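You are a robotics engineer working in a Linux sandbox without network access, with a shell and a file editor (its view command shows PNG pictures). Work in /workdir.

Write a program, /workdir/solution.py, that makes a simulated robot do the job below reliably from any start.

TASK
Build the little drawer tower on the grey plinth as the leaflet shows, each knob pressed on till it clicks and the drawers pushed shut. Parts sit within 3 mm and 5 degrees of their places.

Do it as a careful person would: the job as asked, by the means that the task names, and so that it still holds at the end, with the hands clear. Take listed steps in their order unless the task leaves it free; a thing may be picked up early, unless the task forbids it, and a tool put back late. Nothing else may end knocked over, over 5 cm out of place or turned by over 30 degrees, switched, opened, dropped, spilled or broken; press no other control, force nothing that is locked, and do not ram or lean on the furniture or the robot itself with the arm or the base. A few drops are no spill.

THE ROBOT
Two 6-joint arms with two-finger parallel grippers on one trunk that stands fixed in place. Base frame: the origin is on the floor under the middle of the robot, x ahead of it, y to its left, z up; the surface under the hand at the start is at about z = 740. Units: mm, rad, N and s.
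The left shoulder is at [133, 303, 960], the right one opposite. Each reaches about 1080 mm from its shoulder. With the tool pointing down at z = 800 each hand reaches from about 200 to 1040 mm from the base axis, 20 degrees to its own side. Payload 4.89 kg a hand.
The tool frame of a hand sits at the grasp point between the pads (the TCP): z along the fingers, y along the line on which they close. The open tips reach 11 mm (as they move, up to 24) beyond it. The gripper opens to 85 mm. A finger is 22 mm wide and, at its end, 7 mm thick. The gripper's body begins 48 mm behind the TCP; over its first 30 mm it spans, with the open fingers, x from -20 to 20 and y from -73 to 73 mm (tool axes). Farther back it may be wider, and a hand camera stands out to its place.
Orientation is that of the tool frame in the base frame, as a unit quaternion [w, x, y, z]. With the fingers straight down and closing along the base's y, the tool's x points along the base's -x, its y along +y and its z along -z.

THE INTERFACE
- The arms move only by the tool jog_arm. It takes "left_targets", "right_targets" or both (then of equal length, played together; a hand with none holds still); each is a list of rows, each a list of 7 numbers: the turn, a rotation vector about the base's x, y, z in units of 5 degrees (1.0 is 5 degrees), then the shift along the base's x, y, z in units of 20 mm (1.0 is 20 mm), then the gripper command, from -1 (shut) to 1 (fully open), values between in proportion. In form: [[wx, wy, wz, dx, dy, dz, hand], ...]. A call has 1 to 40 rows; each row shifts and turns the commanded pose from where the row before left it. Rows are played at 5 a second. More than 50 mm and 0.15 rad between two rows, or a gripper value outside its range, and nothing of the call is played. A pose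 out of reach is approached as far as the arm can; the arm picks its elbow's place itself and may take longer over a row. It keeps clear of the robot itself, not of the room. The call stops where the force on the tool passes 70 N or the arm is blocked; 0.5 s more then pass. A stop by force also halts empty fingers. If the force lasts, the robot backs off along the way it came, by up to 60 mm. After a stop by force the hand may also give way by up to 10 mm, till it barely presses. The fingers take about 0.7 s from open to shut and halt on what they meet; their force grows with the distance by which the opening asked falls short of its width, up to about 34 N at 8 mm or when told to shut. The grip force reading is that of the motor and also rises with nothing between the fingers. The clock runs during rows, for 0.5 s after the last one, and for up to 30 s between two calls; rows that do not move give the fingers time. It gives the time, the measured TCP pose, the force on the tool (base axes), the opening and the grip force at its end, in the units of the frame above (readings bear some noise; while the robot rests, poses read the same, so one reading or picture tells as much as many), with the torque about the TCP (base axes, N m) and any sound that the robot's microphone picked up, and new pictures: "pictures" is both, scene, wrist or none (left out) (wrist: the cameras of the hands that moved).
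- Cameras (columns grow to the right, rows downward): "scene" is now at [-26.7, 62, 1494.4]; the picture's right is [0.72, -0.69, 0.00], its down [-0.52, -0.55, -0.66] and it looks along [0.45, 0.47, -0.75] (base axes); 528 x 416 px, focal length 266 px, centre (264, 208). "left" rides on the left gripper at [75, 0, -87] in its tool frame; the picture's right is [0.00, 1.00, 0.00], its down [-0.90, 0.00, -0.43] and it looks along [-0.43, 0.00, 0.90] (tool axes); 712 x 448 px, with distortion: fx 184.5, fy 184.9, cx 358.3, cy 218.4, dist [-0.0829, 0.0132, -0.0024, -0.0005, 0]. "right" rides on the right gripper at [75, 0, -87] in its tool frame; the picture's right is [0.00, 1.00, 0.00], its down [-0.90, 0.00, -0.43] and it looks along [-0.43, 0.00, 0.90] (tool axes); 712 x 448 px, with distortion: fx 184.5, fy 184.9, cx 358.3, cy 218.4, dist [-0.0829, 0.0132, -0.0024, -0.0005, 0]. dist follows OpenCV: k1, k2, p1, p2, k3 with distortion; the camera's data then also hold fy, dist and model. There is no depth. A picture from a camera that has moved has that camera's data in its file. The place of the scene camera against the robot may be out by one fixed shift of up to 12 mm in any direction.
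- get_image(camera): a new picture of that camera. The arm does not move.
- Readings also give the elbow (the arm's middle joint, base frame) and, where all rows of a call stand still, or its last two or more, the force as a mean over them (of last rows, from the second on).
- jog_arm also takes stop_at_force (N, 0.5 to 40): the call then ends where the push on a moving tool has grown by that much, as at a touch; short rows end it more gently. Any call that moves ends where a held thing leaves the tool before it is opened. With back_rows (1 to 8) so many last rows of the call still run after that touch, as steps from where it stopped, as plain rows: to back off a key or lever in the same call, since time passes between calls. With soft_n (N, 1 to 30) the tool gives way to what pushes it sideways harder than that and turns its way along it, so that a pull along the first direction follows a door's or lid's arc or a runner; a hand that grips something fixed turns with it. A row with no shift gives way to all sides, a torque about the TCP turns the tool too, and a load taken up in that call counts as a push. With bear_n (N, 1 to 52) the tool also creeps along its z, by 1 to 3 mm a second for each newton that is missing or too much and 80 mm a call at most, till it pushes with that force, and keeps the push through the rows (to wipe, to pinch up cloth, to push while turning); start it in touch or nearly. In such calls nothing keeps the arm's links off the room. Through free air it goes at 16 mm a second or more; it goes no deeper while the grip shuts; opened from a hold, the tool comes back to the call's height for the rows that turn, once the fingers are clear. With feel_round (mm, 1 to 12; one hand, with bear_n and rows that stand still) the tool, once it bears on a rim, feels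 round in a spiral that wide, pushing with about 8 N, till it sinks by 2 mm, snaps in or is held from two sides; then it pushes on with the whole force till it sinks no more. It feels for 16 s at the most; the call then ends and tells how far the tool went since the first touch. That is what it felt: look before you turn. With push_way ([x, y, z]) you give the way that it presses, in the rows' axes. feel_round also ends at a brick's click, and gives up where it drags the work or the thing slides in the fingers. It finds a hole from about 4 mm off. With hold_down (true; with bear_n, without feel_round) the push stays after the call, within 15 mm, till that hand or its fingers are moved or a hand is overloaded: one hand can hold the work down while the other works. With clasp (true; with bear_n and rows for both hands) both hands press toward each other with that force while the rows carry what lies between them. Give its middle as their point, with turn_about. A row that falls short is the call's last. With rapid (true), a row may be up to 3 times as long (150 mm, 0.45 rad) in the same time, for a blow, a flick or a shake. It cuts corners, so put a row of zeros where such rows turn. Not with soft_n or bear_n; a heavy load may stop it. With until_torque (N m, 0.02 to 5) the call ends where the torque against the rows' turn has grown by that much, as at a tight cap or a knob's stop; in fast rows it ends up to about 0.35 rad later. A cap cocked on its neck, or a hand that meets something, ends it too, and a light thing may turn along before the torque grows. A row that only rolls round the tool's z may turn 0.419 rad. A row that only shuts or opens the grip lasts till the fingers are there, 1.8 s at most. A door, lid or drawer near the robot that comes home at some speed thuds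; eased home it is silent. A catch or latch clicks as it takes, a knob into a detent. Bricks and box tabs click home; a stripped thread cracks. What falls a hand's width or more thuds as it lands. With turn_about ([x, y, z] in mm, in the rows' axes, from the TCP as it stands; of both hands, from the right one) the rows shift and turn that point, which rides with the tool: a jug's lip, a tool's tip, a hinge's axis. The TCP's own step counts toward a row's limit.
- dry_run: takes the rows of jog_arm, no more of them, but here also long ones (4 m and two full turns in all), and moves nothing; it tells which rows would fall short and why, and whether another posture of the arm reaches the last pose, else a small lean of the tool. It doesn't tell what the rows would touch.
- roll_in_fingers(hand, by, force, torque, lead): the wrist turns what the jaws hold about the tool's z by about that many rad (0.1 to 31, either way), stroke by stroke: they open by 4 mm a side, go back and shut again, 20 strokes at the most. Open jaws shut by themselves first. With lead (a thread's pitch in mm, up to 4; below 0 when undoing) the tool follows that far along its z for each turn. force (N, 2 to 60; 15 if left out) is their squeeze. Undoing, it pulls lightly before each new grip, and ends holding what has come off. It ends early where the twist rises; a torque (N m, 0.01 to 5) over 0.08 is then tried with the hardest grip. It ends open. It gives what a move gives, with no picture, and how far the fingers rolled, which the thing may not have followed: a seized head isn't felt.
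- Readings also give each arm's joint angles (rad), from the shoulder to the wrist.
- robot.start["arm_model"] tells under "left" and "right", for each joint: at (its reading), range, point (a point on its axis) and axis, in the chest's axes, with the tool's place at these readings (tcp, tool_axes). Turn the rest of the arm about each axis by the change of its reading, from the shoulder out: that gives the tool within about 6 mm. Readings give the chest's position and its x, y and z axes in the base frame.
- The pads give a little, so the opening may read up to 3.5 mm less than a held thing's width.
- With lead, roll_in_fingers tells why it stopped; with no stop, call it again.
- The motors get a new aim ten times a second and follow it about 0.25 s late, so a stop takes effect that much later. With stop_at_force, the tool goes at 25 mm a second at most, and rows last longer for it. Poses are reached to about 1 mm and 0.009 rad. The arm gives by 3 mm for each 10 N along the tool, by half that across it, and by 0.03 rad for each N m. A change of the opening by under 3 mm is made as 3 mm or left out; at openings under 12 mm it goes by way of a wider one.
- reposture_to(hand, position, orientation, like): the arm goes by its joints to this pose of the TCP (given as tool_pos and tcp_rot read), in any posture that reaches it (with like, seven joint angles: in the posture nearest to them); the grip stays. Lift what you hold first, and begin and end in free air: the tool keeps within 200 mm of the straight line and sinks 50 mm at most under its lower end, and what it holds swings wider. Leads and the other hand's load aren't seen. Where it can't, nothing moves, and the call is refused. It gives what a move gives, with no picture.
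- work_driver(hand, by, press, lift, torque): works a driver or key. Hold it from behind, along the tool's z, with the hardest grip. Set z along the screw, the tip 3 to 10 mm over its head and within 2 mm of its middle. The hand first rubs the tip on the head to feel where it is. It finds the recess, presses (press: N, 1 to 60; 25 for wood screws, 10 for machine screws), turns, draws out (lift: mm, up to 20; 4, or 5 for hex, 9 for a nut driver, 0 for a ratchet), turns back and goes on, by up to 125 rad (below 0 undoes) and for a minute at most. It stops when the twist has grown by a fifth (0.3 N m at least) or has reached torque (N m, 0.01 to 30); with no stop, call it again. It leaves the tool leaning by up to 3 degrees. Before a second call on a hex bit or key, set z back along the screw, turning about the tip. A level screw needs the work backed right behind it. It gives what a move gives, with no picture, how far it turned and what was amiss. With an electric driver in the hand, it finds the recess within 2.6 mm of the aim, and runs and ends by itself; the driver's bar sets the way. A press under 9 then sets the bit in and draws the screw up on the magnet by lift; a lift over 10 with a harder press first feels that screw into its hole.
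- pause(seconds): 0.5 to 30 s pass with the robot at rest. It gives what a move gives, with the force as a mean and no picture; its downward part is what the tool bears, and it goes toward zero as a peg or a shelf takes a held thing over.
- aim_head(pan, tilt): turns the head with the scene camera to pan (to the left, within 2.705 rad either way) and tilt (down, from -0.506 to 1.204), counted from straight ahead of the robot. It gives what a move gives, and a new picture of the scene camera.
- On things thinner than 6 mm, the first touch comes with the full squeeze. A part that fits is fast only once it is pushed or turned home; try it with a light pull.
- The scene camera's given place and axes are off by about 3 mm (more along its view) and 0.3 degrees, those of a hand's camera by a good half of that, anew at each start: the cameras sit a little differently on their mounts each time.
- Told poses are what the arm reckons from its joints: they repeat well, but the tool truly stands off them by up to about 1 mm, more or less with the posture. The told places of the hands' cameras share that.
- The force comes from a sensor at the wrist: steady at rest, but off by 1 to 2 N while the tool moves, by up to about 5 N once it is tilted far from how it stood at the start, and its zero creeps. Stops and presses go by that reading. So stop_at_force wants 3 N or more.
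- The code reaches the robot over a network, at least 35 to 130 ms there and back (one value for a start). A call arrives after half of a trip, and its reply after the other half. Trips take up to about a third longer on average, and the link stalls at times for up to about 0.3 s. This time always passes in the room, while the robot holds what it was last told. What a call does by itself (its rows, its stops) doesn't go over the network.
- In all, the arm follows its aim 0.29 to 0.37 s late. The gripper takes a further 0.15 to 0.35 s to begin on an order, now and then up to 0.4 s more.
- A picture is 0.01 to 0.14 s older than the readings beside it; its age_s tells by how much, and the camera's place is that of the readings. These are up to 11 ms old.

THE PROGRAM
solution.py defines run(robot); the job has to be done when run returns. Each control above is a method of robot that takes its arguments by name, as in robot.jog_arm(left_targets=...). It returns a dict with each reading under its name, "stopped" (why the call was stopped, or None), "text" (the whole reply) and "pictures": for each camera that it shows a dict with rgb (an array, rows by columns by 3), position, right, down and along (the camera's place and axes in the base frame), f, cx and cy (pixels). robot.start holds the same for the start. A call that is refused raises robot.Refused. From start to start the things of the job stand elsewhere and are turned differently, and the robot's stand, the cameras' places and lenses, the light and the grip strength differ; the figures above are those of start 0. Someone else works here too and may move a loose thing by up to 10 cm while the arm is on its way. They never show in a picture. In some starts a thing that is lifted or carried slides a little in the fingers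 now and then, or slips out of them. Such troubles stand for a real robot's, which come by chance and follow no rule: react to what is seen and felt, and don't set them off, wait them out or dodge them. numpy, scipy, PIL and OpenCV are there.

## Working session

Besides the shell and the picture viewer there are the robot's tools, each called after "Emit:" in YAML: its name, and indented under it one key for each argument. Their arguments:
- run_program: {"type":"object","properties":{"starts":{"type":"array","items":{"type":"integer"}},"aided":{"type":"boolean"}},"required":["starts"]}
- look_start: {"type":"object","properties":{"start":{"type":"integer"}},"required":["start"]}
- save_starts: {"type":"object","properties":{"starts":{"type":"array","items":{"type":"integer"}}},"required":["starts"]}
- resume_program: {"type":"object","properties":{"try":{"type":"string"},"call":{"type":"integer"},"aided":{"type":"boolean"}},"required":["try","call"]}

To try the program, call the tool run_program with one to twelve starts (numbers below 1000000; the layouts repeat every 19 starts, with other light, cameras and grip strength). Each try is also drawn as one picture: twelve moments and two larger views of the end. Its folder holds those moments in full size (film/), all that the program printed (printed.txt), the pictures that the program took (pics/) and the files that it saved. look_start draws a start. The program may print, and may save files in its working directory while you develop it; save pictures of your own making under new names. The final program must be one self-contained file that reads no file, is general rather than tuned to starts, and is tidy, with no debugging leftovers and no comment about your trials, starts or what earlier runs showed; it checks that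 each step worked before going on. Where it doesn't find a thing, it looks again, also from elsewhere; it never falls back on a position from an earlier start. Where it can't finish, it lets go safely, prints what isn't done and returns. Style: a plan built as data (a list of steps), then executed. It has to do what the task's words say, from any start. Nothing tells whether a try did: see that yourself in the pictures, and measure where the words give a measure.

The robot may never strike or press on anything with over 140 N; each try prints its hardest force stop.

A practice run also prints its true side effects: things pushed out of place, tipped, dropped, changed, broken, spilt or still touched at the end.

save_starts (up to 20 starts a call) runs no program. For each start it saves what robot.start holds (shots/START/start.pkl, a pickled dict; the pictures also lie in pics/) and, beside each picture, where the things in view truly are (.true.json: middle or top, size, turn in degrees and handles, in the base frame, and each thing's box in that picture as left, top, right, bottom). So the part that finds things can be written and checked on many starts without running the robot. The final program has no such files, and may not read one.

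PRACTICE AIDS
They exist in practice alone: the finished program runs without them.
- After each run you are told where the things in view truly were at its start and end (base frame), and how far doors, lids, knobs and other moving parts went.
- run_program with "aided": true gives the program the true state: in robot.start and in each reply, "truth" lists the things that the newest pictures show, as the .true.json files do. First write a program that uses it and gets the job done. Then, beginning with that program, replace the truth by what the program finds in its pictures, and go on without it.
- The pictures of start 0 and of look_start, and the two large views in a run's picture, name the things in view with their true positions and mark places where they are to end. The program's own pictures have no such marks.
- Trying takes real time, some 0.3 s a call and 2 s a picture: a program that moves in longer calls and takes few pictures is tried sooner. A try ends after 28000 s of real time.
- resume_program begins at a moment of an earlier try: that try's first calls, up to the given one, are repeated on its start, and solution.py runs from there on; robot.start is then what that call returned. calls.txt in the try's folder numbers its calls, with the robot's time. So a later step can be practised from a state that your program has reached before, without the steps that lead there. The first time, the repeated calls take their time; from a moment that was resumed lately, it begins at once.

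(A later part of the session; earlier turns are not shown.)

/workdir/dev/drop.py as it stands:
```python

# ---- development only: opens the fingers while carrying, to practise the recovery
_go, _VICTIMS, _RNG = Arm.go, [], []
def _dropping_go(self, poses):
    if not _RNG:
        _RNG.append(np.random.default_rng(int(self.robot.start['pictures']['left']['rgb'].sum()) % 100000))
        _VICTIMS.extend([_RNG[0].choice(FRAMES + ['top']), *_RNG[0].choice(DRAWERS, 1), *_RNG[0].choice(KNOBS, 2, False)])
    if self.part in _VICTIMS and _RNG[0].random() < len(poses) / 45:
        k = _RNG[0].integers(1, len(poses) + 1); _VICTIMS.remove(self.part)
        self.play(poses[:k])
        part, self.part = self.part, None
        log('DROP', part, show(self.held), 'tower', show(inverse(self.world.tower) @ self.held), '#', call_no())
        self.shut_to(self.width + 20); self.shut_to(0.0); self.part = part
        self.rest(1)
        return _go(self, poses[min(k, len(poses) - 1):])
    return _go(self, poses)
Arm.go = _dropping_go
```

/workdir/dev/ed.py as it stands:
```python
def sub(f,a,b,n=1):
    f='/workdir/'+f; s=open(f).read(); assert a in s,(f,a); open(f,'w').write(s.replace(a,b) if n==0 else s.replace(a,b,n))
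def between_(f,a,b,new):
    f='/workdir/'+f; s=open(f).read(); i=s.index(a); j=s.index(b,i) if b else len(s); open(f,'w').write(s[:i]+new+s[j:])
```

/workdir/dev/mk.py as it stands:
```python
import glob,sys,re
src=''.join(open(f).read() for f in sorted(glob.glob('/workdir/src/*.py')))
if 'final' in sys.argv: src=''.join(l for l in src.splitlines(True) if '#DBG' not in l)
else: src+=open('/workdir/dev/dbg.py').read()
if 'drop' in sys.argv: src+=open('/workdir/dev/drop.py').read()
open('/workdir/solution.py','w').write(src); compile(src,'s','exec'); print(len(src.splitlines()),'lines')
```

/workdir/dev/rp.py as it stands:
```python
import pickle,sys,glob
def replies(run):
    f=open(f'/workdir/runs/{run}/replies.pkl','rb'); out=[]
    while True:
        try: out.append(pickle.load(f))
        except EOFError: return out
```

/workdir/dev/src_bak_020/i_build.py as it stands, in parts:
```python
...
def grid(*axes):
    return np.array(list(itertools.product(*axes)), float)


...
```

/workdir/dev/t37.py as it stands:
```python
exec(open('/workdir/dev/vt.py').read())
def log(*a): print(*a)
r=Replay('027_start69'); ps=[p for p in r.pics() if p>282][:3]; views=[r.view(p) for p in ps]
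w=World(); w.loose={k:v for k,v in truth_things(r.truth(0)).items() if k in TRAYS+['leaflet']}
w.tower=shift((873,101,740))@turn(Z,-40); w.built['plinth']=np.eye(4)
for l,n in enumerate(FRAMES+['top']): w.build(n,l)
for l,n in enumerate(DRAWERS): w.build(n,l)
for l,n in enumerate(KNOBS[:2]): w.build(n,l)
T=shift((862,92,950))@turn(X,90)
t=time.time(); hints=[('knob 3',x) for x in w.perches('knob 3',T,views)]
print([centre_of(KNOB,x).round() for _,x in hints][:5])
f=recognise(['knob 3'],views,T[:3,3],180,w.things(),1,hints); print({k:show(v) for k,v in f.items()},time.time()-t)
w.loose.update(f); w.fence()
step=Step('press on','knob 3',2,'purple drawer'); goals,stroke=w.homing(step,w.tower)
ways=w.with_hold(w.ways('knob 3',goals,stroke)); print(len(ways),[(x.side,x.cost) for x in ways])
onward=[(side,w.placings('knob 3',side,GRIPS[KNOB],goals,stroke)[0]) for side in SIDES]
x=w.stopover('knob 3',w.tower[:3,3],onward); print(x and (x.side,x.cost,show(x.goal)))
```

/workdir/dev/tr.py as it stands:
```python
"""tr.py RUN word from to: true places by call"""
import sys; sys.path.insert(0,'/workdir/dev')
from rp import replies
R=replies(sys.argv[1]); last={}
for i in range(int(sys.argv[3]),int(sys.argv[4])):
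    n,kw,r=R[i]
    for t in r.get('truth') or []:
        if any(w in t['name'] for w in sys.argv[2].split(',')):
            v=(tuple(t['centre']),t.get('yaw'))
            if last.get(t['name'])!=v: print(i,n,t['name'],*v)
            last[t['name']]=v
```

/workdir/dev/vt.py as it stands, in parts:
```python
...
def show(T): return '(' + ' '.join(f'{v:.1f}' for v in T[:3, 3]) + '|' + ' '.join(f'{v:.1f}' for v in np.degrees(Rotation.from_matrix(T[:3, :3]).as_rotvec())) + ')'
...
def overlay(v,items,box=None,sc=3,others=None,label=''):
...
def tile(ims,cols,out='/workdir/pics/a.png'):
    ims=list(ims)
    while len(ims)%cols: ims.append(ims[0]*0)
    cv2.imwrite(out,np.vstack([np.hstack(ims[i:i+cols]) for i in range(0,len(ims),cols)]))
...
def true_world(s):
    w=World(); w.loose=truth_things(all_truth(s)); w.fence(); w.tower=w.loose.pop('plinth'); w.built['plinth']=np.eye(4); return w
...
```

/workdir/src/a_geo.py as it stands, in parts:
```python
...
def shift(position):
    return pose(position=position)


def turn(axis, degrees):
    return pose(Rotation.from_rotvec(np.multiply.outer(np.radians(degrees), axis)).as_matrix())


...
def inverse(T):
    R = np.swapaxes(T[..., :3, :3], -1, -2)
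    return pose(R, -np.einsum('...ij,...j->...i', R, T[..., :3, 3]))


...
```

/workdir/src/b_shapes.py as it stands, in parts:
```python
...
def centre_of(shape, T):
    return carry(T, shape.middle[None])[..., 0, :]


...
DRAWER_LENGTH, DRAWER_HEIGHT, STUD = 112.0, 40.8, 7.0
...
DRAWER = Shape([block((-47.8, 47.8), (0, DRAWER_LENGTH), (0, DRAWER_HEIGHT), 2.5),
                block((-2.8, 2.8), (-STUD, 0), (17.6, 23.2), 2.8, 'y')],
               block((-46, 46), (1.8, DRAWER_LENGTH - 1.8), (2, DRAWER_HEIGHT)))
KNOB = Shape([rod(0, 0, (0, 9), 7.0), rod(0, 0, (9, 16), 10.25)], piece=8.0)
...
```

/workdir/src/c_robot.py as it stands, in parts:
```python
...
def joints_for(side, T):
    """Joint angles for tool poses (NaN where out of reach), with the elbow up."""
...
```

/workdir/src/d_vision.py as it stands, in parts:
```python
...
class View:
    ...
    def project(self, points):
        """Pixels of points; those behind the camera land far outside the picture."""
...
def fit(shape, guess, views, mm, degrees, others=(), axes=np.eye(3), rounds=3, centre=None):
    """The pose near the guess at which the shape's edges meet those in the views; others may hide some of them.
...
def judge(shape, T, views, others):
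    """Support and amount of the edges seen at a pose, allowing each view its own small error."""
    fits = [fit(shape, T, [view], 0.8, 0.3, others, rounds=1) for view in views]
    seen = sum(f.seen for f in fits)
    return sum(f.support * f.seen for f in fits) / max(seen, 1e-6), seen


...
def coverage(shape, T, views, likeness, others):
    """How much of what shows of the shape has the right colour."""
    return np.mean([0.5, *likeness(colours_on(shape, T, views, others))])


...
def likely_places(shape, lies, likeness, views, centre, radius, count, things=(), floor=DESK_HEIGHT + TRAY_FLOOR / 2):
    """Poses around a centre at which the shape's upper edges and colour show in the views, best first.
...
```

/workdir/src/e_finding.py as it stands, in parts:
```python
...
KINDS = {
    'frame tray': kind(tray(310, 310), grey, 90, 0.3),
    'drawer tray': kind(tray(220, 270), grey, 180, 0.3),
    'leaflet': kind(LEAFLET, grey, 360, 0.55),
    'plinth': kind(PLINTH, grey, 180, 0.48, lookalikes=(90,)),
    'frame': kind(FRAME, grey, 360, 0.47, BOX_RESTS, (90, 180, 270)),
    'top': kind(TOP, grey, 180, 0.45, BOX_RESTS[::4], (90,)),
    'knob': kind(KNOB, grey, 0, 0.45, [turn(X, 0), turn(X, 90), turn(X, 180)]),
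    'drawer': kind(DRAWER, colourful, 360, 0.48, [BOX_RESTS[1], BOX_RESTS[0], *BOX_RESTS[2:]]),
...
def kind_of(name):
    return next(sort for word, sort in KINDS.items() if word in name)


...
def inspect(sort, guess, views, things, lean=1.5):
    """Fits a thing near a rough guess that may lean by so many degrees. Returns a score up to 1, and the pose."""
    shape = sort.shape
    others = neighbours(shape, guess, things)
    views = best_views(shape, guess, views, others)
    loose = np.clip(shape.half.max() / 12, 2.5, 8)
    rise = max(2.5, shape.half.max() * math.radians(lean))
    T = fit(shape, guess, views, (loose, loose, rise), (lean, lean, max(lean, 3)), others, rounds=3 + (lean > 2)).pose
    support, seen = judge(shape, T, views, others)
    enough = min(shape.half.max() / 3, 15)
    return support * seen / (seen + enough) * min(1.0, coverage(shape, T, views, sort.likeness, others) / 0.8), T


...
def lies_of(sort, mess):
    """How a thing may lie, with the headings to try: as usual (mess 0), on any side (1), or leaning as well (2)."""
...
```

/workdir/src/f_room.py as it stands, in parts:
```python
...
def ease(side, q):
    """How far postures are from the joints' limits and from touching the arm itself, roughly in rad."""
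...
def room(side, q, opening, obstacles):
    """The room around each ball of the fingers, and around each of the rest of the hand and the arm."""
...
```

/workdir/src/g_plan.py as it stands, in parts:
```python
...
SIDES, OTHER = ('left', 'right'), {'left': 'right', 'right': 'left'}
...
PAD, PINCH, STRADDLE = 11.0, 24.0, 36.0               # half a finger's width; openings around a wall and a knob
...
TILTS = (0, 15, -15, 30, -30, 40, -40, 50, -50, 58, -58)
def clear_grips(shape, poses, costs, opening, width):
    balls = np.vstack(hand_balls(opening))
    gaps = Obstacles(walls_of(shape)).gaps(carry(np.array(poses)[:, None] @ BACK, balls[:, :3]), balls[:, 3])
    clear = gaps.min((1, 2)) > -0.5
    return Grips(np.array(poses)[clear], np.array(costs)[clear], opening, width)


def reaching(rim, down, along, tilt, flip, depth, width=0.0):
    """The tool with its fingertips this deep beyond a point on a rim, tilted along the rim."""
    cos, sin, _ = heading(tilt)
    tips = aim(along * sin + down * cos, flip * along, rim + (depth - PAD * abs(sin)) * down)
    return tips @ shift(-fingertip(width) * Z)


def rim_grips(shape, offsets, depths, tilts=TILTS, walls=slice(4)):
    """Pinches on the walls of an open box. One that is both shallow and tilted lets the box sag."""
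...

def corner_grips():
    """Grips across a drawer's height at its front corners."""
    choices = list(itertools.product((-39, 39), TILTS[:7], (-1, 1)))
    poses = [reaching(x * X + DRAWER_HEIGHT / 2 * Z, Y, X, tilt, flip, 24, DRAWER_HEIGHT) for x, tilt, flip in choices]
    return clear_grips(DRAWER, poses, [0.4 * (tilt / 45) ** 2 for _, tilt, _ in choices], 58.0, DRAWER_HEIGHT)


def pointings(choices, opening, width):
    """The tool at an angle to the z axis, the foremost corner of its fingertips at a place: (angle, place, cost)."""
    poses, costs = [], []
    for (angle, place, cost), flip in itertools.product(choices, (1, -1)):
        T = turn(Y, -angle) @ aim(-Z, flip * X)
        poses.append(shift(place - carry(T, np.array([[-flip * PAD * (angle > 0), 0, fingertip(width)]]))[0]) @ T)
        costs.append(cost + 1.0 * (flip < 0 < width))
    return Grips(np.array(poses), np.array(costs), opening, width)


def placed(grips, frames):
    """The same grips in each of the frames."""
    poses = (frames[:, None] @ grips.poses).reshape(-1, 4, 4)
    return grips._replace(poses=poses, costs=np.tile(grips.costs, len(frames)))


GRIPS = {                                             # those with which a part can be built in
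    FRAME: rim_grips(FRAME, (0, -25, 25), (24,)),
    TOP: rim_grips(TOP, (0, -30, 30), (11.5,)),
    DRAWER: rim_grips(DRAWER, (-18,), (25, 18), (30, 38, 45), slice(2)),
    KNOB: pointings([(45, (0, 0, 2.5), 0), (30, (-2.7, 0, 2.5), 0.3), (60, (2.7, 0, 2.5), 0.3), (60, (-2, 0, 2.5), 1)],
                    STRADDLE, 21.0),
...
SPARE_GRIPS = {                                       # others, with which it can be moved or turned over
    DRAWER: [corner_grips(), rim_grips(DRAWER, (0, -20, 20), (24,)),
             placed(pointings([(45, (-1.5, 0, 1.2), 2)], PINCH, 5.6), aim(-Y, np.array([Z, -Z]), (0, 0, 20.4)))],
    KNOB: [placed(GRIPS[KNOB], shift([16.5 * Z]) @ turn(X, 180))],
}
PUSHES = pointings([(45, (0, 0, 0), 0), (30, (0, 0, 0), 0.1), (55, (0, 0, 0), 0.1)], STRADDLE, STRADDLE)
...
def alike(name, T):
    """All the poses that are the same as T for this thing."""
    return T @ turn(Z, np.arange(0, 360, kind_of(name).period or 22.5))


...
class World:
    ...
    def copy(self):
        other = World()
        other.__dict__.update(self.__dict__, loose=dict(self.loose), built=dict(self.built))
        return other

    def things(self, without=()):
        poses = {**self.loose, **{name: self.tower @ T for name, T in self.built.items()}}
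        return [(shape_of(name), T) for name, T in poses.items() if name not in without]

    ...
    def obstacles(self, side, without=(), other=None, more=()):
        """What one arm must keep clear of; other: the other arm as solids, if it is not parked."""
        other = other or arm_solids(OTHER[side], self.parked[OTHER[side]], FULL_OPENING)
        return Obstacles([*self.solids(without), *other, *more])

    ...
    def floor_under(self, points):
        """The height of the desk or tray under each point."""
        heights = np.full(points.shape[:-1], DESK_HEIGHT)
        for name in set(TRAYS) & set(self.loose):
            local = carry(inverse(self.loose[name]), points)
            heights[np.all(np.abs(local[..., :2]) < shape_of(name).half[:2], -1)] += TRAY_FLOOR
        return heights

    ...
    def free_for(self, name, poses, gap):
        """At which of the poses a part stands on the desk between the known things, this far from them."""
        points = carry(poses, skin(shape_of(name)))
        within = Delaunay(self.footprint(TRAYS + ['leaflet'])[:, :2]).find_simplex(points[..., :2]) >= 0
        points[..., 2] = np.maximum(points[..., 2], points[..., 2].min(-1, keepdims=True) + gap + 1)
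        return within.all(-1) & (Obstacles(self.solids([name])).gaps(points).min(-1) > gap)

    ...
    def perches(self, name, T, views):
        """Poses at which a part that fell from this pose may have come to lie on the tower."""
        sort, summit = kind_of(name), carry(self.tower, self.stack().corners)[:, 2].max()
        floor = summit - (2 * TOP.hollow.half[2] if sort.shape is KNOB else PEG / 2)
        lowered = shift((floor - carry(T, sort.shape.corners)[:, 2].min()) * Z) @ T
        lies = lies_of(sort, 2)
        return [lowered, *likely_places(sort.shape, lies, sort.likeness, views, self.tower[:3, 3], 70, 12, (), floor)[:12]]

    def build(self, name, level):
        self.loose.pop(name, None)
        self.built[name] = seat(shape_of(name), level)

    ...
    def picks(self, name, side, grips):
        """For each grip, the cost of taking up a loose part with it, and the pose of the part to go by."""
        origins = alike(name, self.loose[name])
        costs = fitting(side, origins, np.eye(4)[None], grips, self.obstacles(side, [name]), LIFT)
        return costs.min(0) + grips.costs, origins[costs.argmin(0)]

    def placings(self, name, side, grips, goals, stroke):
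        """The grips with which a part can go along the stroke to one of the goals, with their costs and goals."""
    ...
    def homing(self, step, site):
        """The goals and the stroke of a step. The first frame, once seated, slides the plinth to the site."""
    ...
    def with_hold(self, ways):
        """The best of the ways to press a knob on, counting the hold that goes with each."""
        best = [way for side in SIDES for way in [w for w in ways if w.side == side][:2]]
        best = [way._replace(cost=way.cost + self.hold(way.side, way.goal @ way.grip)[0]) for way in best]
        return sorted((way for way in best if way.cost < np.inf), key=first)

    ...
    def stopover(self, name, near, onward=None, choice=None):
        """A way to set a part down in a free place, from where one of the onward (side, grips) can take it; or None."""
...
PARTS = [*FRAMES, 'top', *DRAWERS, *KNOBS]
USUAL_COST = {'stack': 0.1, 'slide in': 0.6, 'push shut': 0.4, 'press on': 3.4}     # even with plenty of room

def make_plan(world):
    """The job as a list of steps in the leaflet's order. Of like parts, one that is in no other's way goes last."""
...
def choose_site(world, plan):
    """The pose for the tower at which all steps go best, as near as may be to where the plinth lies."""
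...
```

```bash
cd /workdir; cat > dev/t38.py <<'E'
exec(open('/workdir/dev/t37.py').read().split('t=time')[0])
sort=KINDS['knob']
c=likely_places(KNOB,lies_of(sort,2),grey,views,w.tower[:3,3],70,60,(),901)
for k,x in enumerate(c):
    if np.linalg.norm(centre_of(KNOB,x)-(894,66,911))<8: print(k,centre_of(KNOB,x).round(),x[:3,2].round(1),round(inspect(sort,x,views,w.things())[0],2),round(inspect(sort,x,views,w.things(),7)[0],2))
res=[inspect(sort,shift((894,66,901))@turn(Z,a)@sort.rests[1],views,w.things(),7) for a in range(0,360,30)]
print(np.round([s for s,_ in res],2)); s,T=max(res,key=first); print(show(T),T[:3,2],coverage(KNOB,T,views,grey,[]),judge(KNOB,T,views,w.things()))
tile([overlay(v,[(KNOB,T)],box=tuple((v.project(T[:3,3][None])[0]+[[-40,-30],[40,30]]).astype(int).ravel()),sc=6,others=w.things()) for v in views],3)
E
OMP_NUM_THREADS=1 python dev/t38.py
```

```text
5 [898.  63. 911.] [ 0.5 -0.9  0. ] 0.37 0.47
11 [896.  61. 911.] [0. 1. 0.] 0.31 0.31
13 [896.  62. 911.] [-0.9  0.5  0. ] 0.32 0.33
17 [896.  64. 911.] [ 0. -1.  0.] 0.26 0.34
20 [898.  62. 911.] [-0.5 -0.9  0. ] 0.32 0.3
22 [896.  61. 909.] [0. 0. 1.] 0.38 0.43
23 [894.  66. 909.] [ 0. -0. -1.] 0.34 0.3
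[0.32 0.45 0.4  0.28 0.33 0.33 0.39 0.35 0.3  0.3  0.32 0.24]
(888.7 74.2 910.8|80.6 25.0 26.5) [ 0.55 -0.83  0.11] 0.9986149584487535 (np.float64(0.49497200415272796), np.float64(32.84124922901515))
```

View /workdir/pics/a.png

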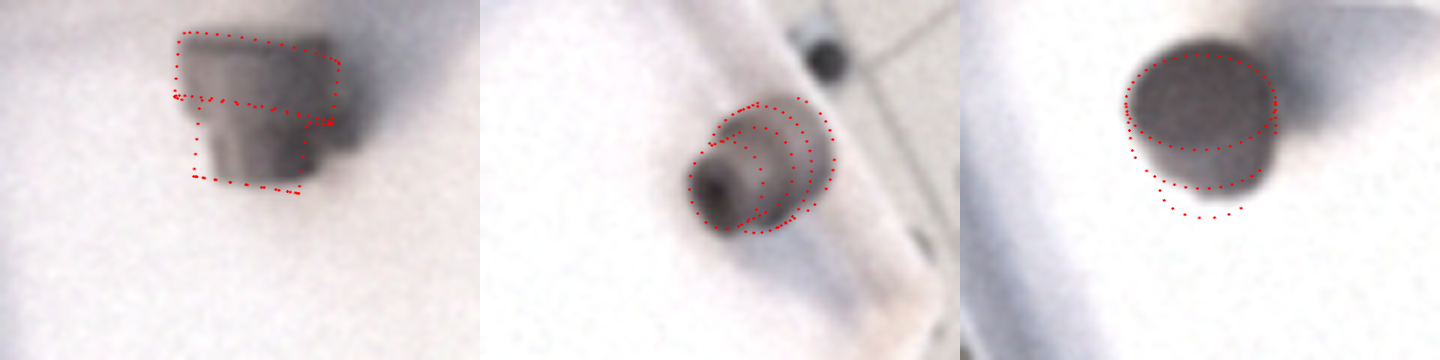

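```bash
cd /workdir/dev; python - <<'E'
from ed import *
B,G,V,F='src/i_build.py','src/g_plan.py','src/d_vision.py','src/e_finding.py'
sub(F,"[turn(X, 0), turn(X, 90), turn(X, 180)]","turn(X, [0, 70, 90, 180])")
sub(F,"""    rise = max(2.5, shape.half.max() * math.radians(lean))
    T = fit(shape, guess, views, (loose, loose, rise), (lean, lean, max(lean, 3)), others, rounds=3 + (lean > 2)).pose
""","""    rise, swing = max(2.5, shape.half.max() * math.radians(lean)), max(3, lean, 110 / shape.half.max())
    T = fit(shape, guess, views, (loose, loose, rise), (lean, lean, swing), others, rounds=3 + (lean > 2)).pose
""")
sub(G,"""        lies = lies_of(sort, 2)
        return [lowered, *likely_places(sort.shape, lies, sort.likeness, views, self.tower[:3, 3], 70, 12, (), floor)[:12]]
""","""        seen = likely_places(sort.shape, lies_of(sort, 2), sort.likeness, views, self.tower[:3, 3], 65, 24, (), floor)
        return [lowered, *seen[:20]]
""")
E
cd ..; OMP_NUM_THREADS=1 python dev/t37.py
```

```text
[array([862.,  84., 911.]), array([894.,  68., 910.]), array([898.,  63., 910.]), array([894.,  60., 910.]), array([895.,  68., 910.])]
   found knob 3 0.56 [894.  66. 910.] [0.   0.95 0.31]
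{'knob 3': '(889.1 72.1 907.9|69.2 24.2 33.7)'} 3.8783345222473145
0 []
None
```

```bash
cd /workdir; cat > dev/t38.py <<'E'
exec(open('/workdir/dev/t37.py').read().split('step=Step')[0])
for side in SIDES:
  for grips in [GRIPS[KNOB],*SPARE_GRIPS[KNOB]]:
    print(side,w.picks('knob 3',side,grips)[0])
side='right'; ob=w.obstacles(side,['knob 3'])
for g in GRIPS[KNOB].poses:
    tools=alike('knob 3',w.loose['knob 3'])@g; k=tools[:,2,2].argmin(); T=tools[k]; out=[]
    for side in SIDES:
        q=joints_for(side,T); f,r=room(side,np.nan_to_num(q)[None],36.,w.obstacles(side,['knob 3'])); out+=[q.round(1),round(float(ease(side,q)),2),f.min().round(1),r.min().round(1)]
    print(T[:3,2].round(2),T[2,1].round(2),*out)
E
OMP_NUM_THREADS=1 python dev/t38.py
```

```text
[array([862.,  84., 911.]), array([894.,  68., 910.]), array([898.,  63., 910.]), array([894.,  60., 910.]), array([895.,  68., 910.])]
   found knob 3 0.56 [894.  66. 910.] [0.   0.95 0.31]
{'knob 3': '(889.1 72.1 907.9|69.2 24.2 33.7)'} 4.320890426635742
left [inf inf inf inf inf inf inf inf]
left [inf inf inf inf inf inf inf inf]
right [inf inf inf inf inf inf inf inf]
right [inf inf inf inf inf inf inf inf]
[-0.28  0.36 -0.89] -0.0 [0.3 nan nan nan 1.8 2.6] -1.0 40.0 40.0 [ 0.3  nan  nan  nan  1.1 -2. ] -1.0 40.0 40.0
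[-0.28  0.36 -0.89] 0.0 [ 0.3  nan  nan  nan  1.8 -0.5] -1.0 40.0 40.0 [0.3 nan nan nan 1.1 1.1] -1.0 40.0 40.0
[-0.42  0.52 -0.74] -0.0 [0.4 nan nan nan 1.9 2.7] -1.0 40.0 40.0 [ 0.2  nan  nan  nan  0.9 -2.2] -1.0 40.0 40.0
[-0.42  0.52 -0.74] 0.0 [ 0.4  nan  nan  nan  1.9 -0.4] -1.0 40.0 40.0 [0.2 nan nan nan 0.9 1. ] -1.0 40.0 40.0
[-0.13  0.16 -0.98] -0.0 [0.3 nan nan nan 1.7 2.6] -1.0 40.0 40.0 [ 0.3  nan  nan  nan  1.4 -1.9] -1.0 40.0 40.0
[-0.13  0.16 -0.98] 0.0 [ 0.3  nan  nan  nan  1.7 -0.6] -1.0 40.0 40.0 [0.3 nan nan nan 1.4 1.2] -1.0 40.0 40.0
[-0.13  0.16 -0.98] -0.0 [0.3 nan nan nan 1.7 2.6] -1.0 40.0 40.0 [ 0.3  nan  nan  nan  1.4 -1.9] -1.0 40.0 40.0
[-0.13  0.16 -0.98] 0.0 [ 0.3  nan  nan  nan  1.7 -0.6] -1.0 40.0 40.0 [0.3 nan nan nan 1.4 1.2] -1.0 40.0 40.0
```

```bash
cd /workdir/dev; python - <<'E'
from ed import *
B,G,V,F='src/i_build.py','src/g_plan.py','src/d_vision.py','src/e_finding.py'
between_(G,"def corner_grips():","def pointings(",'''def spanning(shape, spots, down, along, depth, opening, width):
    """Grips across the whole thickness of a part, at some spots on it."""
    choices = list(itertools.product(np.array(spots), TILTS[:7], (-1, 1)))
    poses = [reaching(spot, down, along, tilt, flip, depth, width) for spot, tilt, flip in choices]
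    return clear_grips(shape, poses, [0.4 * (tilt / 45) ** 2 for _, tilt, _ in choices], opening, width)


''')
sub(G,"""    DRAWER: [corner_grips(), rim_grips(DRAWER, (0, -20, 20), (24,)),
""","""    DRAWER: [spanning(DRAWER, grid((-39, 39), [0], [DRAWER_HEIGHT / 2]), Y, X, 24, 58.0, DRAWER_HEIGHT),
             rim_grips(DRAWER, (0, -20, 20), (24,)),
""")
sub(G,"""    KNOB: [placed(GRIPS[KNOB], shift([16.5 * Z]) @ turn(X, 180))],
""","""    KNOB: [placed(GRIPS[KNOB], shift([16.5 * Z]) @ turn(X, 180)), spanning(KNOB, [12.5 * Z], X, Z, 6, STRADDLE, 21.0)],
""")
E
cd ..; OMP_NUM_THREADS=1 python dev/t37.py; cat > dev/t38.py <<'E'
"""share of random resting poses from which a dropped part can be brought to the tower"""
exec(open('/workdir/dev/vt.py').read())
rng=np.random.default_rng(1)
for s in eval(sys.argv[1]):
    w0=true_world(s); plan=make_plan(w0); site=choose_site(w0,plan); out=[]
    for name in sys.argv[2].split(','):
        w=w0.copy(); step=next(p for p in plan[1:] if name in p.part); w.tower=site
        for p in plan[:plan.index(step)]: w.build(p.part,p.level)
        name=step.part; sort=kind_of(name); origin=w.loose[name][:3,3]; res=''
        while len(res)<int(sys.argv[3]):
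            k=rng.integers(len(sort.rests)); p=origin+rng.random()*(site[:3,3]-origin)+rng.normal(size=3)*50; p[2]=w.floor_under(p[None])[0]
            T=shift(p)@turn(Z,rng.uniform(0,360))@sort.rests[k]
            if sort.shape is KNOB and rng.random()<0.25: T=site@shift([*rng.uniform(-47,47,2),161])@turn(Z,rng.uniform(0,360))@sort.rests[k]; k='tuvw'[k]
            elif not w.free_for(name,T[None],0.5)[0]: continue
            v=w.copy(); v.loose[name]=T; ok='-'
            for n in range(3):
                goals,stroke=v.homing(step,site); ways=v.ways(name,goals,stroke)
                ways=v.with_hold(ways) if step.action=='press on' else ways
                if ways: ok='+'; break
                x=v.stopover(name,site[:3,3],[(side,v.placings(name,side,GRIPS[sort.shape],goals,stroke)[0]) for side in SIDES])
                if x is None: break
                v.loose[name]=x.goal
            res+=ok
            if ok=='-': out.append(f'{name} rest {k} at {centre_of(sort.shape,inverse(site)@T).round()}')
        print(s,name,res,flush=True)
    for o in out: print('     ',o)
E
(OMP_NUM_THREADS=1 timeout 550 python dev/t38.py "[12,4]" knob 20 > /tmp/a.txt 2>&1 & OMP_NUM_THREADS=1 timeout 550 python dev/t38.py "[3,16]" knob 20 > /tmp/b.txt 2>&1; wait); cat /tmp/a.txt /tmp/b.txt
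```

```text
[array([862.,  84., 911.]), array([894.,  68., 910.]), array([898.,  63., 910.]), array([894.,  60., 910.]), array([895.,  68., 910.])]
   found knob 3 0.56 [894.  66. 910.] [0.   0.95 0.31]
{'knob 3': '(889.1 72.1 907.9|69.2 24.2 33.7)'} 4.066434383392334
0 []
None
12 knob 1 ---+-+++--+-+++----+
      knob 1 rest 2 at [-100. -143.   14.]
      knob 1 rest 3 at [-96. -29.   8.]
      knob 1 rest v at [ 13.  33. 171.]
      knob 1 rest u at [-10. -46. 170.]
      knob 1 rest 3 at [-24. -85.   8.]
      knob 1 rest 3 at [ -73. -153.   12.]
      knob 1 rest 2 at [ 87. -15.  10.]
      knob 1 rest v at [ -7.  17. 171.]
      knob 1 rest 3 at [-102. -232.   12.]
      knob 1 rest w at [-21.   5. 169.]
      knob 1 rest 3 at [-120. -187.   12.]
4 knob 1 -++-+---+-+-++---+++
      knob 1 rest 2 at [235. 181.  14.]
      knob 1 rest 3 at [ 86. 115.  12.]
      knob 1 rest 3 at [218. 162.  12.]
      knob 1 rest 2 at [ 86. 113.  14.]
      knob 1 rest w at [-38. -27. 169.]
      knob 1 rest 3 at [179. 131.  12.]
      knob 1 rest w at [-18.   3. 169.]
      knob 1 rest w at [-16.  42. 169.]
      knob 1 rest 2 at [193. 152.  14.]
      knob 1 rest w at [ 38.  24. 169.]
3 knob 1 +--+-++++--+-++++---
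      knob 1 rest 3 at [-98. -39.   8.]
      knob 1 rest v at [ 13.  33. 171.]
      knob 1 rest u at [-10. -46. 170.]
      knob 1 rest 3 at [-22. -85.   8.]
      knob 1 rest 3 at [ -72. -155.   12.]
      knob 1 rest 2 at [85. -3. 10.]
      knob 1 rest 3 at [ -89. -238.   12.]
      knob 1 rest w at [-21.   5. 169.]
      knob 1 rest 3 at [-109. -196.   12.]
16 knob 1 +-++-+---+-+-++---++
      knob 1 rest 2 at [-212. -271.   14.]
      knob 1 rest 3 at [-105. -121.   12.]
      knob 1 rest 3 at [-205. -248.   12.]
      knob 1 rest 2 at [ -42. -128.   14.]
      knob 1 rest w at [-38. -27. 169.]
      knob 1 rest 3 at [-197. -198.   12.]
      knob 1 rest w at [-18.   3. 169.]
      knob 1 rest w at [-16.  42. 169.]
      knob 1 rest 2 at [-210. -220.   14.]
      knob 1 rest w at [ 38.  24. 169.]
```

```bash
cd /workdir; sed -i 's/turn(X, \[0, 70, 90, 180\])/turn(Y, [0, 70, 90, 180])/' src/e_finding.py; OMP_NUM_THREADS=1 python dev/t37.py; (OMP_NUM_THREADS=1 timeout 550 python dev/t38.py "[12,4]" knob 20 > /tmp/a.txt 2>&1 & OMP_NUM_THREADS=1 timeout 550 python dev/t38.py "[3,16]" knob 20 > /tmp/b.txt 2>&1; wait); cat /tmp/a.txt /tmp/b.txt
```

```text
[array([862.,  84., 911.]), array([894.,  68., 910.]), array([898.,  63., 910.]), array([895.,  62., 910.]), array([896.,  60., 910.])]
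   found knob 3 0.56 [894.  66. 910.] [-0.95  0.    0.31]
{'knob 3': '(889.1 72.1 907.9|32.2 66.8 -43.9)'} 4.534246921539307
0 []
('left', np.float64(5.595513161668829), '(759.1 175.9 750.2|-104.1 37.9 104.1)')
12 knob 1 +++++++++++-++++++++
      knob 1 rest 2 at [ 87. -15.  10.]
4 knob 1 ++++++++++++++++++++
3 knob 1 +++++++++-++-+++++++
      knob 1 rest 3 at [-22. -85.   8.]
      knob 1 rest 2 at [85. -3. 10.]
16 knob 1 ++++++++++++++++++++
```

```bash
cd /workdir; (OMP_NUM_THREADS=1 timeout 570 python dev/t38.py "[12,4]" drawer,frame,top 14 > /tmp/a.txt 2>&1 & OMP_NUM_THREADS=1 timeout 570 python dev/t38.py "[3,16]" drawer,frame,top 14 > /tmp/b.txt 2>&1; wait); cat /tmp/a.txt /tmp/b.txt
```

```text
12 teal drawer ++++++-++-++++
12 frame 2 ++--++-++-++--
12 top ++-----+-+++-+
      teal drawer rest 4 at [-157.    3.   20.]
      teal drawer rest 4 at [  11. -147.   24.]
      frame 2 rest 3 at [-158.  280.   67.]
      frame 2 rest 3 at [-158.  352.   67.]
      frame 2 rest 1 at [-107.  350.   63.]
      frame 2 rest 3 at [-164.  285.   67.]
      frame 2 rest 2 at [-140.  369.   67.]
      frame 2 rest 3 at [-108.  275.   67.]
      top rest 1 at [-62. 255.  17.]
      top rest 1 at [-42. 302.  17.]
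      top rest 1 at [-110.  192.   17.]
      top rest 1 at [-66. 202.  17.]
      top rest 1 at [ 16. 290.  17.]
      top rest 1 at [-54. 280.  17.]
      top rest 1 at [-10. 293.  17.]
4 teal drawer ++++++++-+++++
4 frame 1 +-++-+++++++++
4 top -+++--++-+--+-
      teal drawer rest 4 at [-32. 126.  24.]
      frame 1 rest 4 at [-176. -163.   31.]
      frame 1 rest 4 at [-122. -109.   31.]
      top rest 1 at [-266. -178.   17.]
      top rest 1 at [-170. -175.   17.]
      top rest 1 at [-269. -122.   17.]
      top rest 1 at [-250. -251.   17.]
      top rest 1 at [-238. -242.   17.]
      top rest 1 at [-253. -199.   17.]
      top rest 1 at [-313. -204.   17.]
3 teal drawer ++++++-++---++
3 frame 2 ++-+--++--+++-
3 top ----++-+--++-+
      teal drawer rest 2 at [  17. -116.   52.]
      teal drawer rest 4 at [   3. -147.   24.]
      teal drawer rest 4 at [-151.  -18.   20.]
      teal drawer rest 2 at [ 89. -71.  48.]
      frame 2 rest 2 at [-165.   41.   63.]
      frame 2 rest 3 at [-184.  317.   67.]
      frame 2 rest 1 at [-163.  345.   63.]
      frame 2 rest 2 at [-161.  297.   67.]
      frame 2 rest 2 at [-201.  290.   67.]
      frame 2 rest 2 at [-163.  269.   67.]
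      top rest 1 at [-57. 168.  17.]
      top rest 1 at [-70. 286.  17.]
      top rest 1 at [-82. 356.  17.]
      top rest 1 at [-75. 327.  17.]
      top rest 1 at [-80. 276.  17.]
      top rest 1 at [-83. 326.  17.]
      top rest 1 at [-94. 285.  17.]
      top rest 1 at [-65. 320.  17.]
16 teal drawer ++++++++++++++
16 frame 1 ++-+-++++-++++
16 top ---+--+-+-+++-
      frame 1 rest 4 at [-236.  241.   30.]
      frame 1 rest 4 at [-216.  233.   30.]
      frame 1 rest 4 at [-157.   70.   26.]
      top rest 1 at [-116.  279.   17.]
      top rest 1 at [-173.  282.   17.]
      top rest 1 at [-117.  391.   17.]
      top rest 1 at [-171.  271.   17.]
      top rest 1 at [-128.  259.   17.]
      top rest 1 at [-72. 236.  17.]
      top rest 1 at [-163.  368.   17.]
      top rest 1 at [-219.  220.   17.]
```

```bash
cd /workdir; sed -n 92,108p runs/026_start41/log.txt | cut -c1-200; python dev/tr.py 026_start41 "tower top" 100 125; grep -c SLID runs/02[0-9]_*/log.txt | grep -v ":0"; grep -l "left the tool" runs/*/log.txt runs/*/printed.txt runs/*/calls.txt 2>/dev/null; ls runs | wc -l
```

```text
   check frame 2 0.68 90 (-0.3 0.0 -1.6|0.7 0.3 -0.1) [0.11 0.18 0.15]
   colour 0.99
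STEP stack top 3 frame 2 # 108
  take top left 2.12 grip (42.1 -59.6 41.5|173.9 0.0 -46.6) # 108
   sharpen top 0.74 68 change (0.7 0.2 -0.3|-0.4 -0.8 0.1) [true off [-0.1  0.8 -0. ] yaw -180.0]
   width 2.8 at (-0.4 0.0 0.2|0.3 0.2 0.1)
   in hand top 0.60 [0.63, 0.64, 0.6] 58 off (-0.4 -0.0 -0.1|-0.1 -0.1 -0.1) w 2.8
      #115 stopped in row 4 (left hand): the held thing left the tool; the commanded pose is now the measured one | 
SETBACK 115 the top slipped out of the fingers
   found top 0.75 [1092.  305.  757.] [-0.  0.  1.]
  refound top (1091.7 305.3 743.7|0.1 0.3 45.0) [true off [-0.2  0.3 -0. ] yaw -180.0]
  take top left 1.85 grip (42.1 -59.6 41.5|173.9 0.0 -46.6) # 121
   sharpen top 0.76 68 change (1.1 -0.0 0.1|-0.1 -0.5 -0.2) [true off [0.5 1.  0. ] yaw 179.9]
   width 2.8 at (-0.4 -0.4 0.0|0.1 -0.0 -0.1)
   in hand top 0.67 [0.67, 0.66, 0.66] 59 off (0.1 -0.0 -0.1|-0.0 -0.1 0.0) w 2.8
   in hand top 0.63 [0.63, 0.66, 0.63] 59 off (0.2 -0.1 -0.4|-0.0 -0.0 -0.0) w 2.8
   vantage -0.46 [55.  0.  0.  0.] # 129
100 get_image tower top (1101.0, 300.0, 757.0) -135.0
113 jog_arm tower top (1101.0, 300.0, 758.0) -135.0
114 get_image tower top (1101.0, 300.0, 757.0) -135.0
115 jog_arm tower top (1092.0, 305.0, 757.0) -135.0
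runs/020_start1/log.txt:1
runs/020_start12/log.txt:3
runs/020_start13/log.txt:1
runs/020_start17/log.txt:5
runs/020_start2/log.txt:2
runs/022_start21/log.txt:3
runs/022_start22/log.txt:5
runs/022_start24/log.txt:4
runs/022_start26/log.txt:10
runs/022_start27/log.txt:1
runs/022_start30/log.txt:1
runs/022_start35/log.txt:7
runs/023_start38/log.txt:2
runs/023_start42/log.txt:3
runs/023_start43/log.txt:2
runs/023_start45/log.txt:2
runs/023_start52/log.txt:8
runs/026_start39/log.txt:2
runs/026_start40/log.txt:2
runs/026_start41/log.txt:3
runs/026_start44/log.txt:3
runs/026_start49/log.txt:4
runs/026_start53/log.txt:1
runs/026_start54/log.txt:1
runs/026_start65/log.txt:1
runs/027_start57/log.txt:3
runs/027_start61/log.txt:13
runs/027_start67/log.txt:1
runs/027_start69/log.txt:5
runs/027_start70/log.txt:2
runs/027_start74/log.txt:2
runs/026_start41/log.txt
runs/027_start69/log.txt
79
```

```bash
cd /workdir; python dev/mk.py drop
```

```text
2131 lines
```

Emit:
run_program:
  starts: [50,42,41,54,45,47]
  aided: true

```text
start 50: the program ran to its end; ended at 1667 s after 619 calls; force stops 0; side effects: none; picture: runs/028_start50/film.png
truly, at the start (base frame, mm): grey plinth middle [868.0, 97.0, 748.0], turned -28.0 degrees; tower frame middle [877.0, 364.0, 770.0], turned -137.0 degrees; little pink drawer middle [676.0, 17.0, 803.0], turned -136.0 degrees; tower frame middle [989.0, 467.0, 770.0], turned -137.0 degrees; little teal drawer middle [735.0, -44.0, 803.0], turned -136.0 degrees; tower frame middle [979.0, 252.0, 770.0], turned -137.0 degrees; little purple drawer middle [618.0, 79.0, 803.0], turned -136.0 degrees; tower top middle [1091.0, 355.0, 757.0], turned -137.0 degrees; drawer knob middle [552.0, -4.0, 752.0], turned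 44.0 degrees; drawer knob middle [620.0, -33.0, 752.0], turned 89.0 degrees; drawer knob middle [612.0, -117.0, 753.0], turned 153.0 degrees; drawer tray middle [647.0, -10.0, 745.0], turned -136.0 degrees
truly, at the end (base frame, mm): grey plinth middle [909.0, 145.0, 748.0], turned -43.0 degrees; tower frame middle [909.0, 146.0, 776.0], turned -43.0 degrees; little pink drawer middle [907.0, 142.0, 773.0], turned 138.0 degrees; tower frame middle [909.0, 146.0, 868.0], turned -43.0 degrees; little teal drawer middle [907.0, 142.0, 819.0], turned -43.0 degrees; tower frame middle [909.0, 145.0, 822.0], turned -43.0 degrees; little purple drawer middle [906.0, 143.0, 865.0], turned -43.0 degrees; tower top middle [908.0, 145.0, 901.0], turned 137.0 degrees
Not done: push shut the pink drawer, as the pink drawer is not shut.
Not done: press on the knob 1, as there is no way to bring the knob 1 to the tower.

start 42: the program ran to its end; ended at 1500 s after 595 calls; force stops 0; side effects: none; picture: runs/028_start42/film.png
truly, at the start (base frame, mm): grey plinth middle [479.0, 545.0, 748.0], turned 61.0 degrees; tower frame middle [443.0, 743.0, 770.0], turned -90.0 degrees; little pink drawer middle [490.0, 342.0, 803.0], turned -78.0 degrees; tower frame middle [443.0, 895.0, 770.0], turned -90.0 degrees; little teal drawer middle [573.0, 361.0, 803.0], turned -78.0 degrees; tower frame middle [595.0, 743.0, 770.0], turned -90.0 degrees; little purple drawer middle [407.0, 324.0, 803.0], turned -78.0 degrees; tower top middle [595.0, 895.0, 757.0], turned -90.0 degrees; drawer knob middle [444.0, 225.0, 752.0], turned 102.0 degrees; drawer knob middle [507.0, 263.0, 752.0], turned -62.0 degrees; drawer knob middle [539.0, 217.0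, 752.0], turned 82.0 degrees; drawer tray middle [499.0, 303.0, 745.0], turned -78.0 degrees
truly, at the end (base frame, mm): grey plinth middle [492.0, 501.0, 748.0], turned 36.0 degrees; tower frame middle [493.0, 501.0, 822.0], turned -144.0 degrees; little pink drawer middle [490.0, 503.0, 773.0], turned -144.0 degrees; tower frame middle [493.0, 501.0, 868.0], turned -144.0 degrees; little teal drawer middle [491.0, 505.0, 819.0], turned -144.0 degrees; tower frame middle [492.0, 501.0, 776.0], turned -144.0 degrees; little purple drawer middle [490.0, 503.0, 865.0], turned -144.0 degrees; tower top middle [492.0, 501.0, 901.0], turned 36.0 degrees; drawer knob middle [453.0, 554.0, 773.0], turned -144.0 degrees; drawer knob middle [453.0, 554.0, 865.0], turned 36.0 degrees
Not done: press on the knob 2, as the knob 2 did not go into its place.

start 41: the program ran to its end; ended at 2958 s after 741 calls; force stops 0; side effects: tw purple on the floor; picture: runs/028_start41/film.png
truly, at the start (base frame, mm): grey plinth middle [857.0, 15.0, 748.0], turned -23.0 degrees; tower frame middle [886.0, 300.0, 770.0], turned -135.0 degrees; little pink drawer middle [653.0, -35.0, 803.0], turned -132.0 degrees; tower frame middle [994.0, 408.0, 770.0], turned -135.0 degrees; little teal drawer middle [696.0, -106.0, 803.0], turned 51.0 degrees; tower frame middle [994.0, 193.0, 770.0], turned -135.0 degrees; little purple drawer middle [590.0, 22.0, 803.0], turned -132.0 degrees; tower top middle [1101.0, 300.0, 757.0], turned -135.0 degrees; drawer knob middle [530.0, -65.0, 752.0], turned 48.0 degrees; drawer knob middle [554.0, -101.0, 752.0], turned -68.0 degrees; drawer knob middle [622.0, -183.0, 752.0], turned 29.0 degrees; drawer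 tray middle [626.0, -64.0, 745.0], turned -132.0 degrees
truly, at the end (base frame, mm): grey plinth middle [862.0, 16.0, 748.0], turned -46.0 degrees; tower frame middle [862.0, 16.0, 776.0], turned -46.0 degrees; little pink drawer middle [860.0, 14.0, 773.0], turned -46.0 degrees; tower frame middle [862.0, 17.0, 822.0], turned -46.0 degrees; little teal drawer middle [859.0, 14.0, 819.0], turned -46.0 degrees; tower frame middle [862.0, 16.0, 868.0], turned -46.0 degrees; little purple drawer middle [212.0, 592.0, 20.0], turned -119.0 degrees; tower top middle [862.0, 16.0, 901.0], turned 134.0 degrees; drawer knob middle [814.0, -30.0, 773.0], turned 134.0 degrees; drawer knob middle [534.0, -35.0, 754.0], turned -91.0 degrees; drawer knob middle [814.0, -30.0, 819.0], turned 134.0 degrees
Not done: slide in the purple drawer, as the purple drawer is not to be seen.
Not done: push shut the purple drawer, as an earlier step failed.
Not done: press on the knob 3, as an earlier step failed.
Not done: push shut the purple drawer, as an earlier step failed.

start 54: the program ran to its end; ended at 1272 s after 478 calls; force stops 0; side effects: none; picture: runs/028_start54/film.png
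truly, at the start (base frame, mm): grey plinth middle [442.0, 582.0, 748.0], turned 165.0 degrees; tower frame middle [384.0, 782.0, 770.0], turned -93.0 degrees; little pink drawer middle [452.0, 393.0, 803.0], turned -102.0 degrees; tower frame middle [391.0, 933.0, 770.0], turned -93.0 degrees; little teal drawer middle [630.0, 279.0, 799.0], turned -105.0 degrees; tower frame middle [535.0, 774.0, 770.0], turned -93.0 degrees; little purple drawer middle [369.0, 411.0, 803.0], turned -102.0 degrees; tower top middle [543.0, 926.0, 757.0], turned -93.0 degrees; drawer knob middle [361.0, 305.0, 752.0], turned 78.0 degrees; drawer knob middle [455.0, 269.0, 752.0], turned 98.0 degrees; drawer knob middle [405.0, 265.0, 752.0], turned 177.0 degrees; frame tray middle [463.0, 854.0, 745.0], turned -93.0 degrees; drawer tray middle [443.0, 354.0, 745.0], turned -102.0 degrees
truly, at the end (base frame, mm): grey plinth middle [608.0, 507.0, 748.0], turned 167.0 degrees; tower frame middle [609.0, 508.0, 822.0], turned -13.0 degrees; little pink drawer middle [608.0, 504.0, 773.0], turned -13.0 degrees; tower frame middle [609.0, 508.0, 868.0], turned -13.0 degrees; little teal drawer middle [607.0, 504.0, 819.0], turned -13.0 degrees; tower frame middle [608.0, 508.0, 776.0], turned -13.0 degrees; little purple drawer middle [609.0, 504.0, 865.0], turned -13.0 degrees; tower top middle [609.0, 508.0, 901.0], turned 167.0 degrees; drawer knob middle [593.0, 443.0, 819.0], turned 167.0 degrees; drawer knob middle [593.0, 443.0, 773.0], turned 167.0 degrees; drawer knob middle [595.0, 443.0, 865.0], turned -13.0 degrees

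start 45: the program ran to its end; ended at 904 s after 398 calls; force stops 0; side effects: none; picture: runs/028_start45/film.png
truly, at the start (base frame, mm): grey plinth middle [830.0, 126.0, 748.0], turned 129.0 degrees; tower frame middle [861.0, 344.0, 770.0], turned -137.0 degrees; little pink drawer middle [662.0, 1.0, 803.0], turned -135.0 degrees; tower frame middle [971.0, 449.0, 770.0], turned -137.0 degrees; little teal drawer middle [711.0, -85.0, 803.0], turned -117.0 degrees; tower frame middle [965.0, 234.0, 770.0], turned -137.0 degrees; little purple drawer middle [602.0, 61.0, 803.0], turned -135.0 degrees; tower top middle [1076.0, 338.0, 757.0], turned -137.0 degrees; drawer knob middle [539.0, -24.0, 752.0], turned 45.0 degrees; drawer knob middle [559.0, -60.0, 752.0], turned 104.0 degrees; drawer knob middle [469.0, -110.0, 748.0], turned 122.0 degrees; drawer tray middle [634.0, -28.0, 745.0], turned -135.0 degrees; leaflet middle [903.0, -185.0, 873.0], turned -138.0 degrees
truly, at the end (base frame, mm): grey plinth middle [836.0, 96.0, 748.0], turned 152.0 degrees; tower frame middle [836.0, 97.0, 822.0], turned -28.0 degrees; little pink drawer middle [835.0, 93.0, 773.0], turned -28.0 degrees; tower frame middle [836.0, 97.0, 868.0], turned -28.0 degrees; little teal drawer middle [835.0, 94.0, 819.0], turned -28.0 degrees; tower frame middle [836.0, 97.0, 776.0], turned -28.0 degrees; little purple drawer middle [835.0, 94.0, 865.0], turned -28.0 degrees; tower top middle [836.0, 97.0, 901.0], turned 152.0 degrees; drawer knob middle [805.0, 38.0, 773.0], turned 154.0 degrees; drawer knob middle [805.0, 38.0, 819.0], turned 152.0 degrees; drawer knob middle [805.0, 38.0, 865.0], turned -28.0 degrees

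start 47: the program ran to its end; ended at 569 s after 176 calls; force stops 0; side effects: none; picture: runs/028_start47/film.png
truly, at the start (base frame, mm): grey plinth middle [587.0, 512.0, 748.0], turned 138.0 degrees; tower frame middle [422.0, 728.0, 770.0], turned -92.0 degrees; little pink drawer middle [490.0, 335.0, 803.0], turned -90.0 degrees; tower frame middle [428.0, 880.0, 770.0], turned -92.0 degrees; little teal drawer middle [659.0, 228.0, 799.0], turned -99.0 degrees; tower frame middle [574.0, 722.0, 770.0], turned -92.0 degrees; little purple drawer middle [405.0, 335.0, 803.0], turned -90.0 degrees; tower top middle [580.0, 873.0, 757.0], turned -92.0 degrees; drawer knob middle [420.0, 230.0, 752.0], turned 90.0 degrees; drawer knob middle [543.0, 152.0, 748.0], turned -16.0 degrees; drawer knob middle [525.0, 209.0, 752.0], turned -54.0 degrees; drawer tray middle [490.0, 295.0, 745.0], turned -90.0 degrees
truly, at the end (base frame, mm): grey plinth middle [548.0, 511.0, 748.0], turned 162.0 degrees; tower frame middle [548.0, 511.0, 822.0], turned 162.0 degrees; little pink drawer middle [490.0, 335.0, 803.0], turned -90.0 degrees; tower frame middle [548.0, 511.0, 868.0], turned 162.0 degrees; little teal drawer middle [659.0, 227.0, 799.0], turned -99.0 degrees; tower frame middle [548.0, 511.0, 776.0], turned 162.0 degrees; little purple drawer middle [405.0, 335.0, 803.0], turned -90.0 degrees; tower top middle [680.0, 349.0, 760.0], turned -33.0 degrees; drawer knob middle [420.0, 230.0, 752.0], turned 90.0 degrees; drawer knob middle [543.0, 152.0, 748.0], turned -16.0 degrees; drawer knob middle [525.0, 209.0, 752.0], turned -54.0 degrees
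Not done: stack the top, as there is no way to bring the top to the tower.
Not done: slide in the teal drawer, as an earlier step failed.
Not done: push shut the teal drawer, as an earlier step failed.
Not done: slide in the pink drawer, as an earlier step failed.
Not done: push shut the pink drawer, as an earlier step failed.
Not done: slide in the purple drawer, as an earlier step failed.
Not done: push shut the purple drawer, as an earlier step failed.
Not done: press on the knob 1, as an earlier step failed.
Not done: press on the knob 2, as an earlier step failed.
Not done: press on the knob 3, as an earlier step failed.
Not done: push shut the teal drawer, as an earlier step failed.
Not done: push shut the pink drawer, as an earlier step failed.
Not done: push shut the purple drawer, as an earlier step failed.
```

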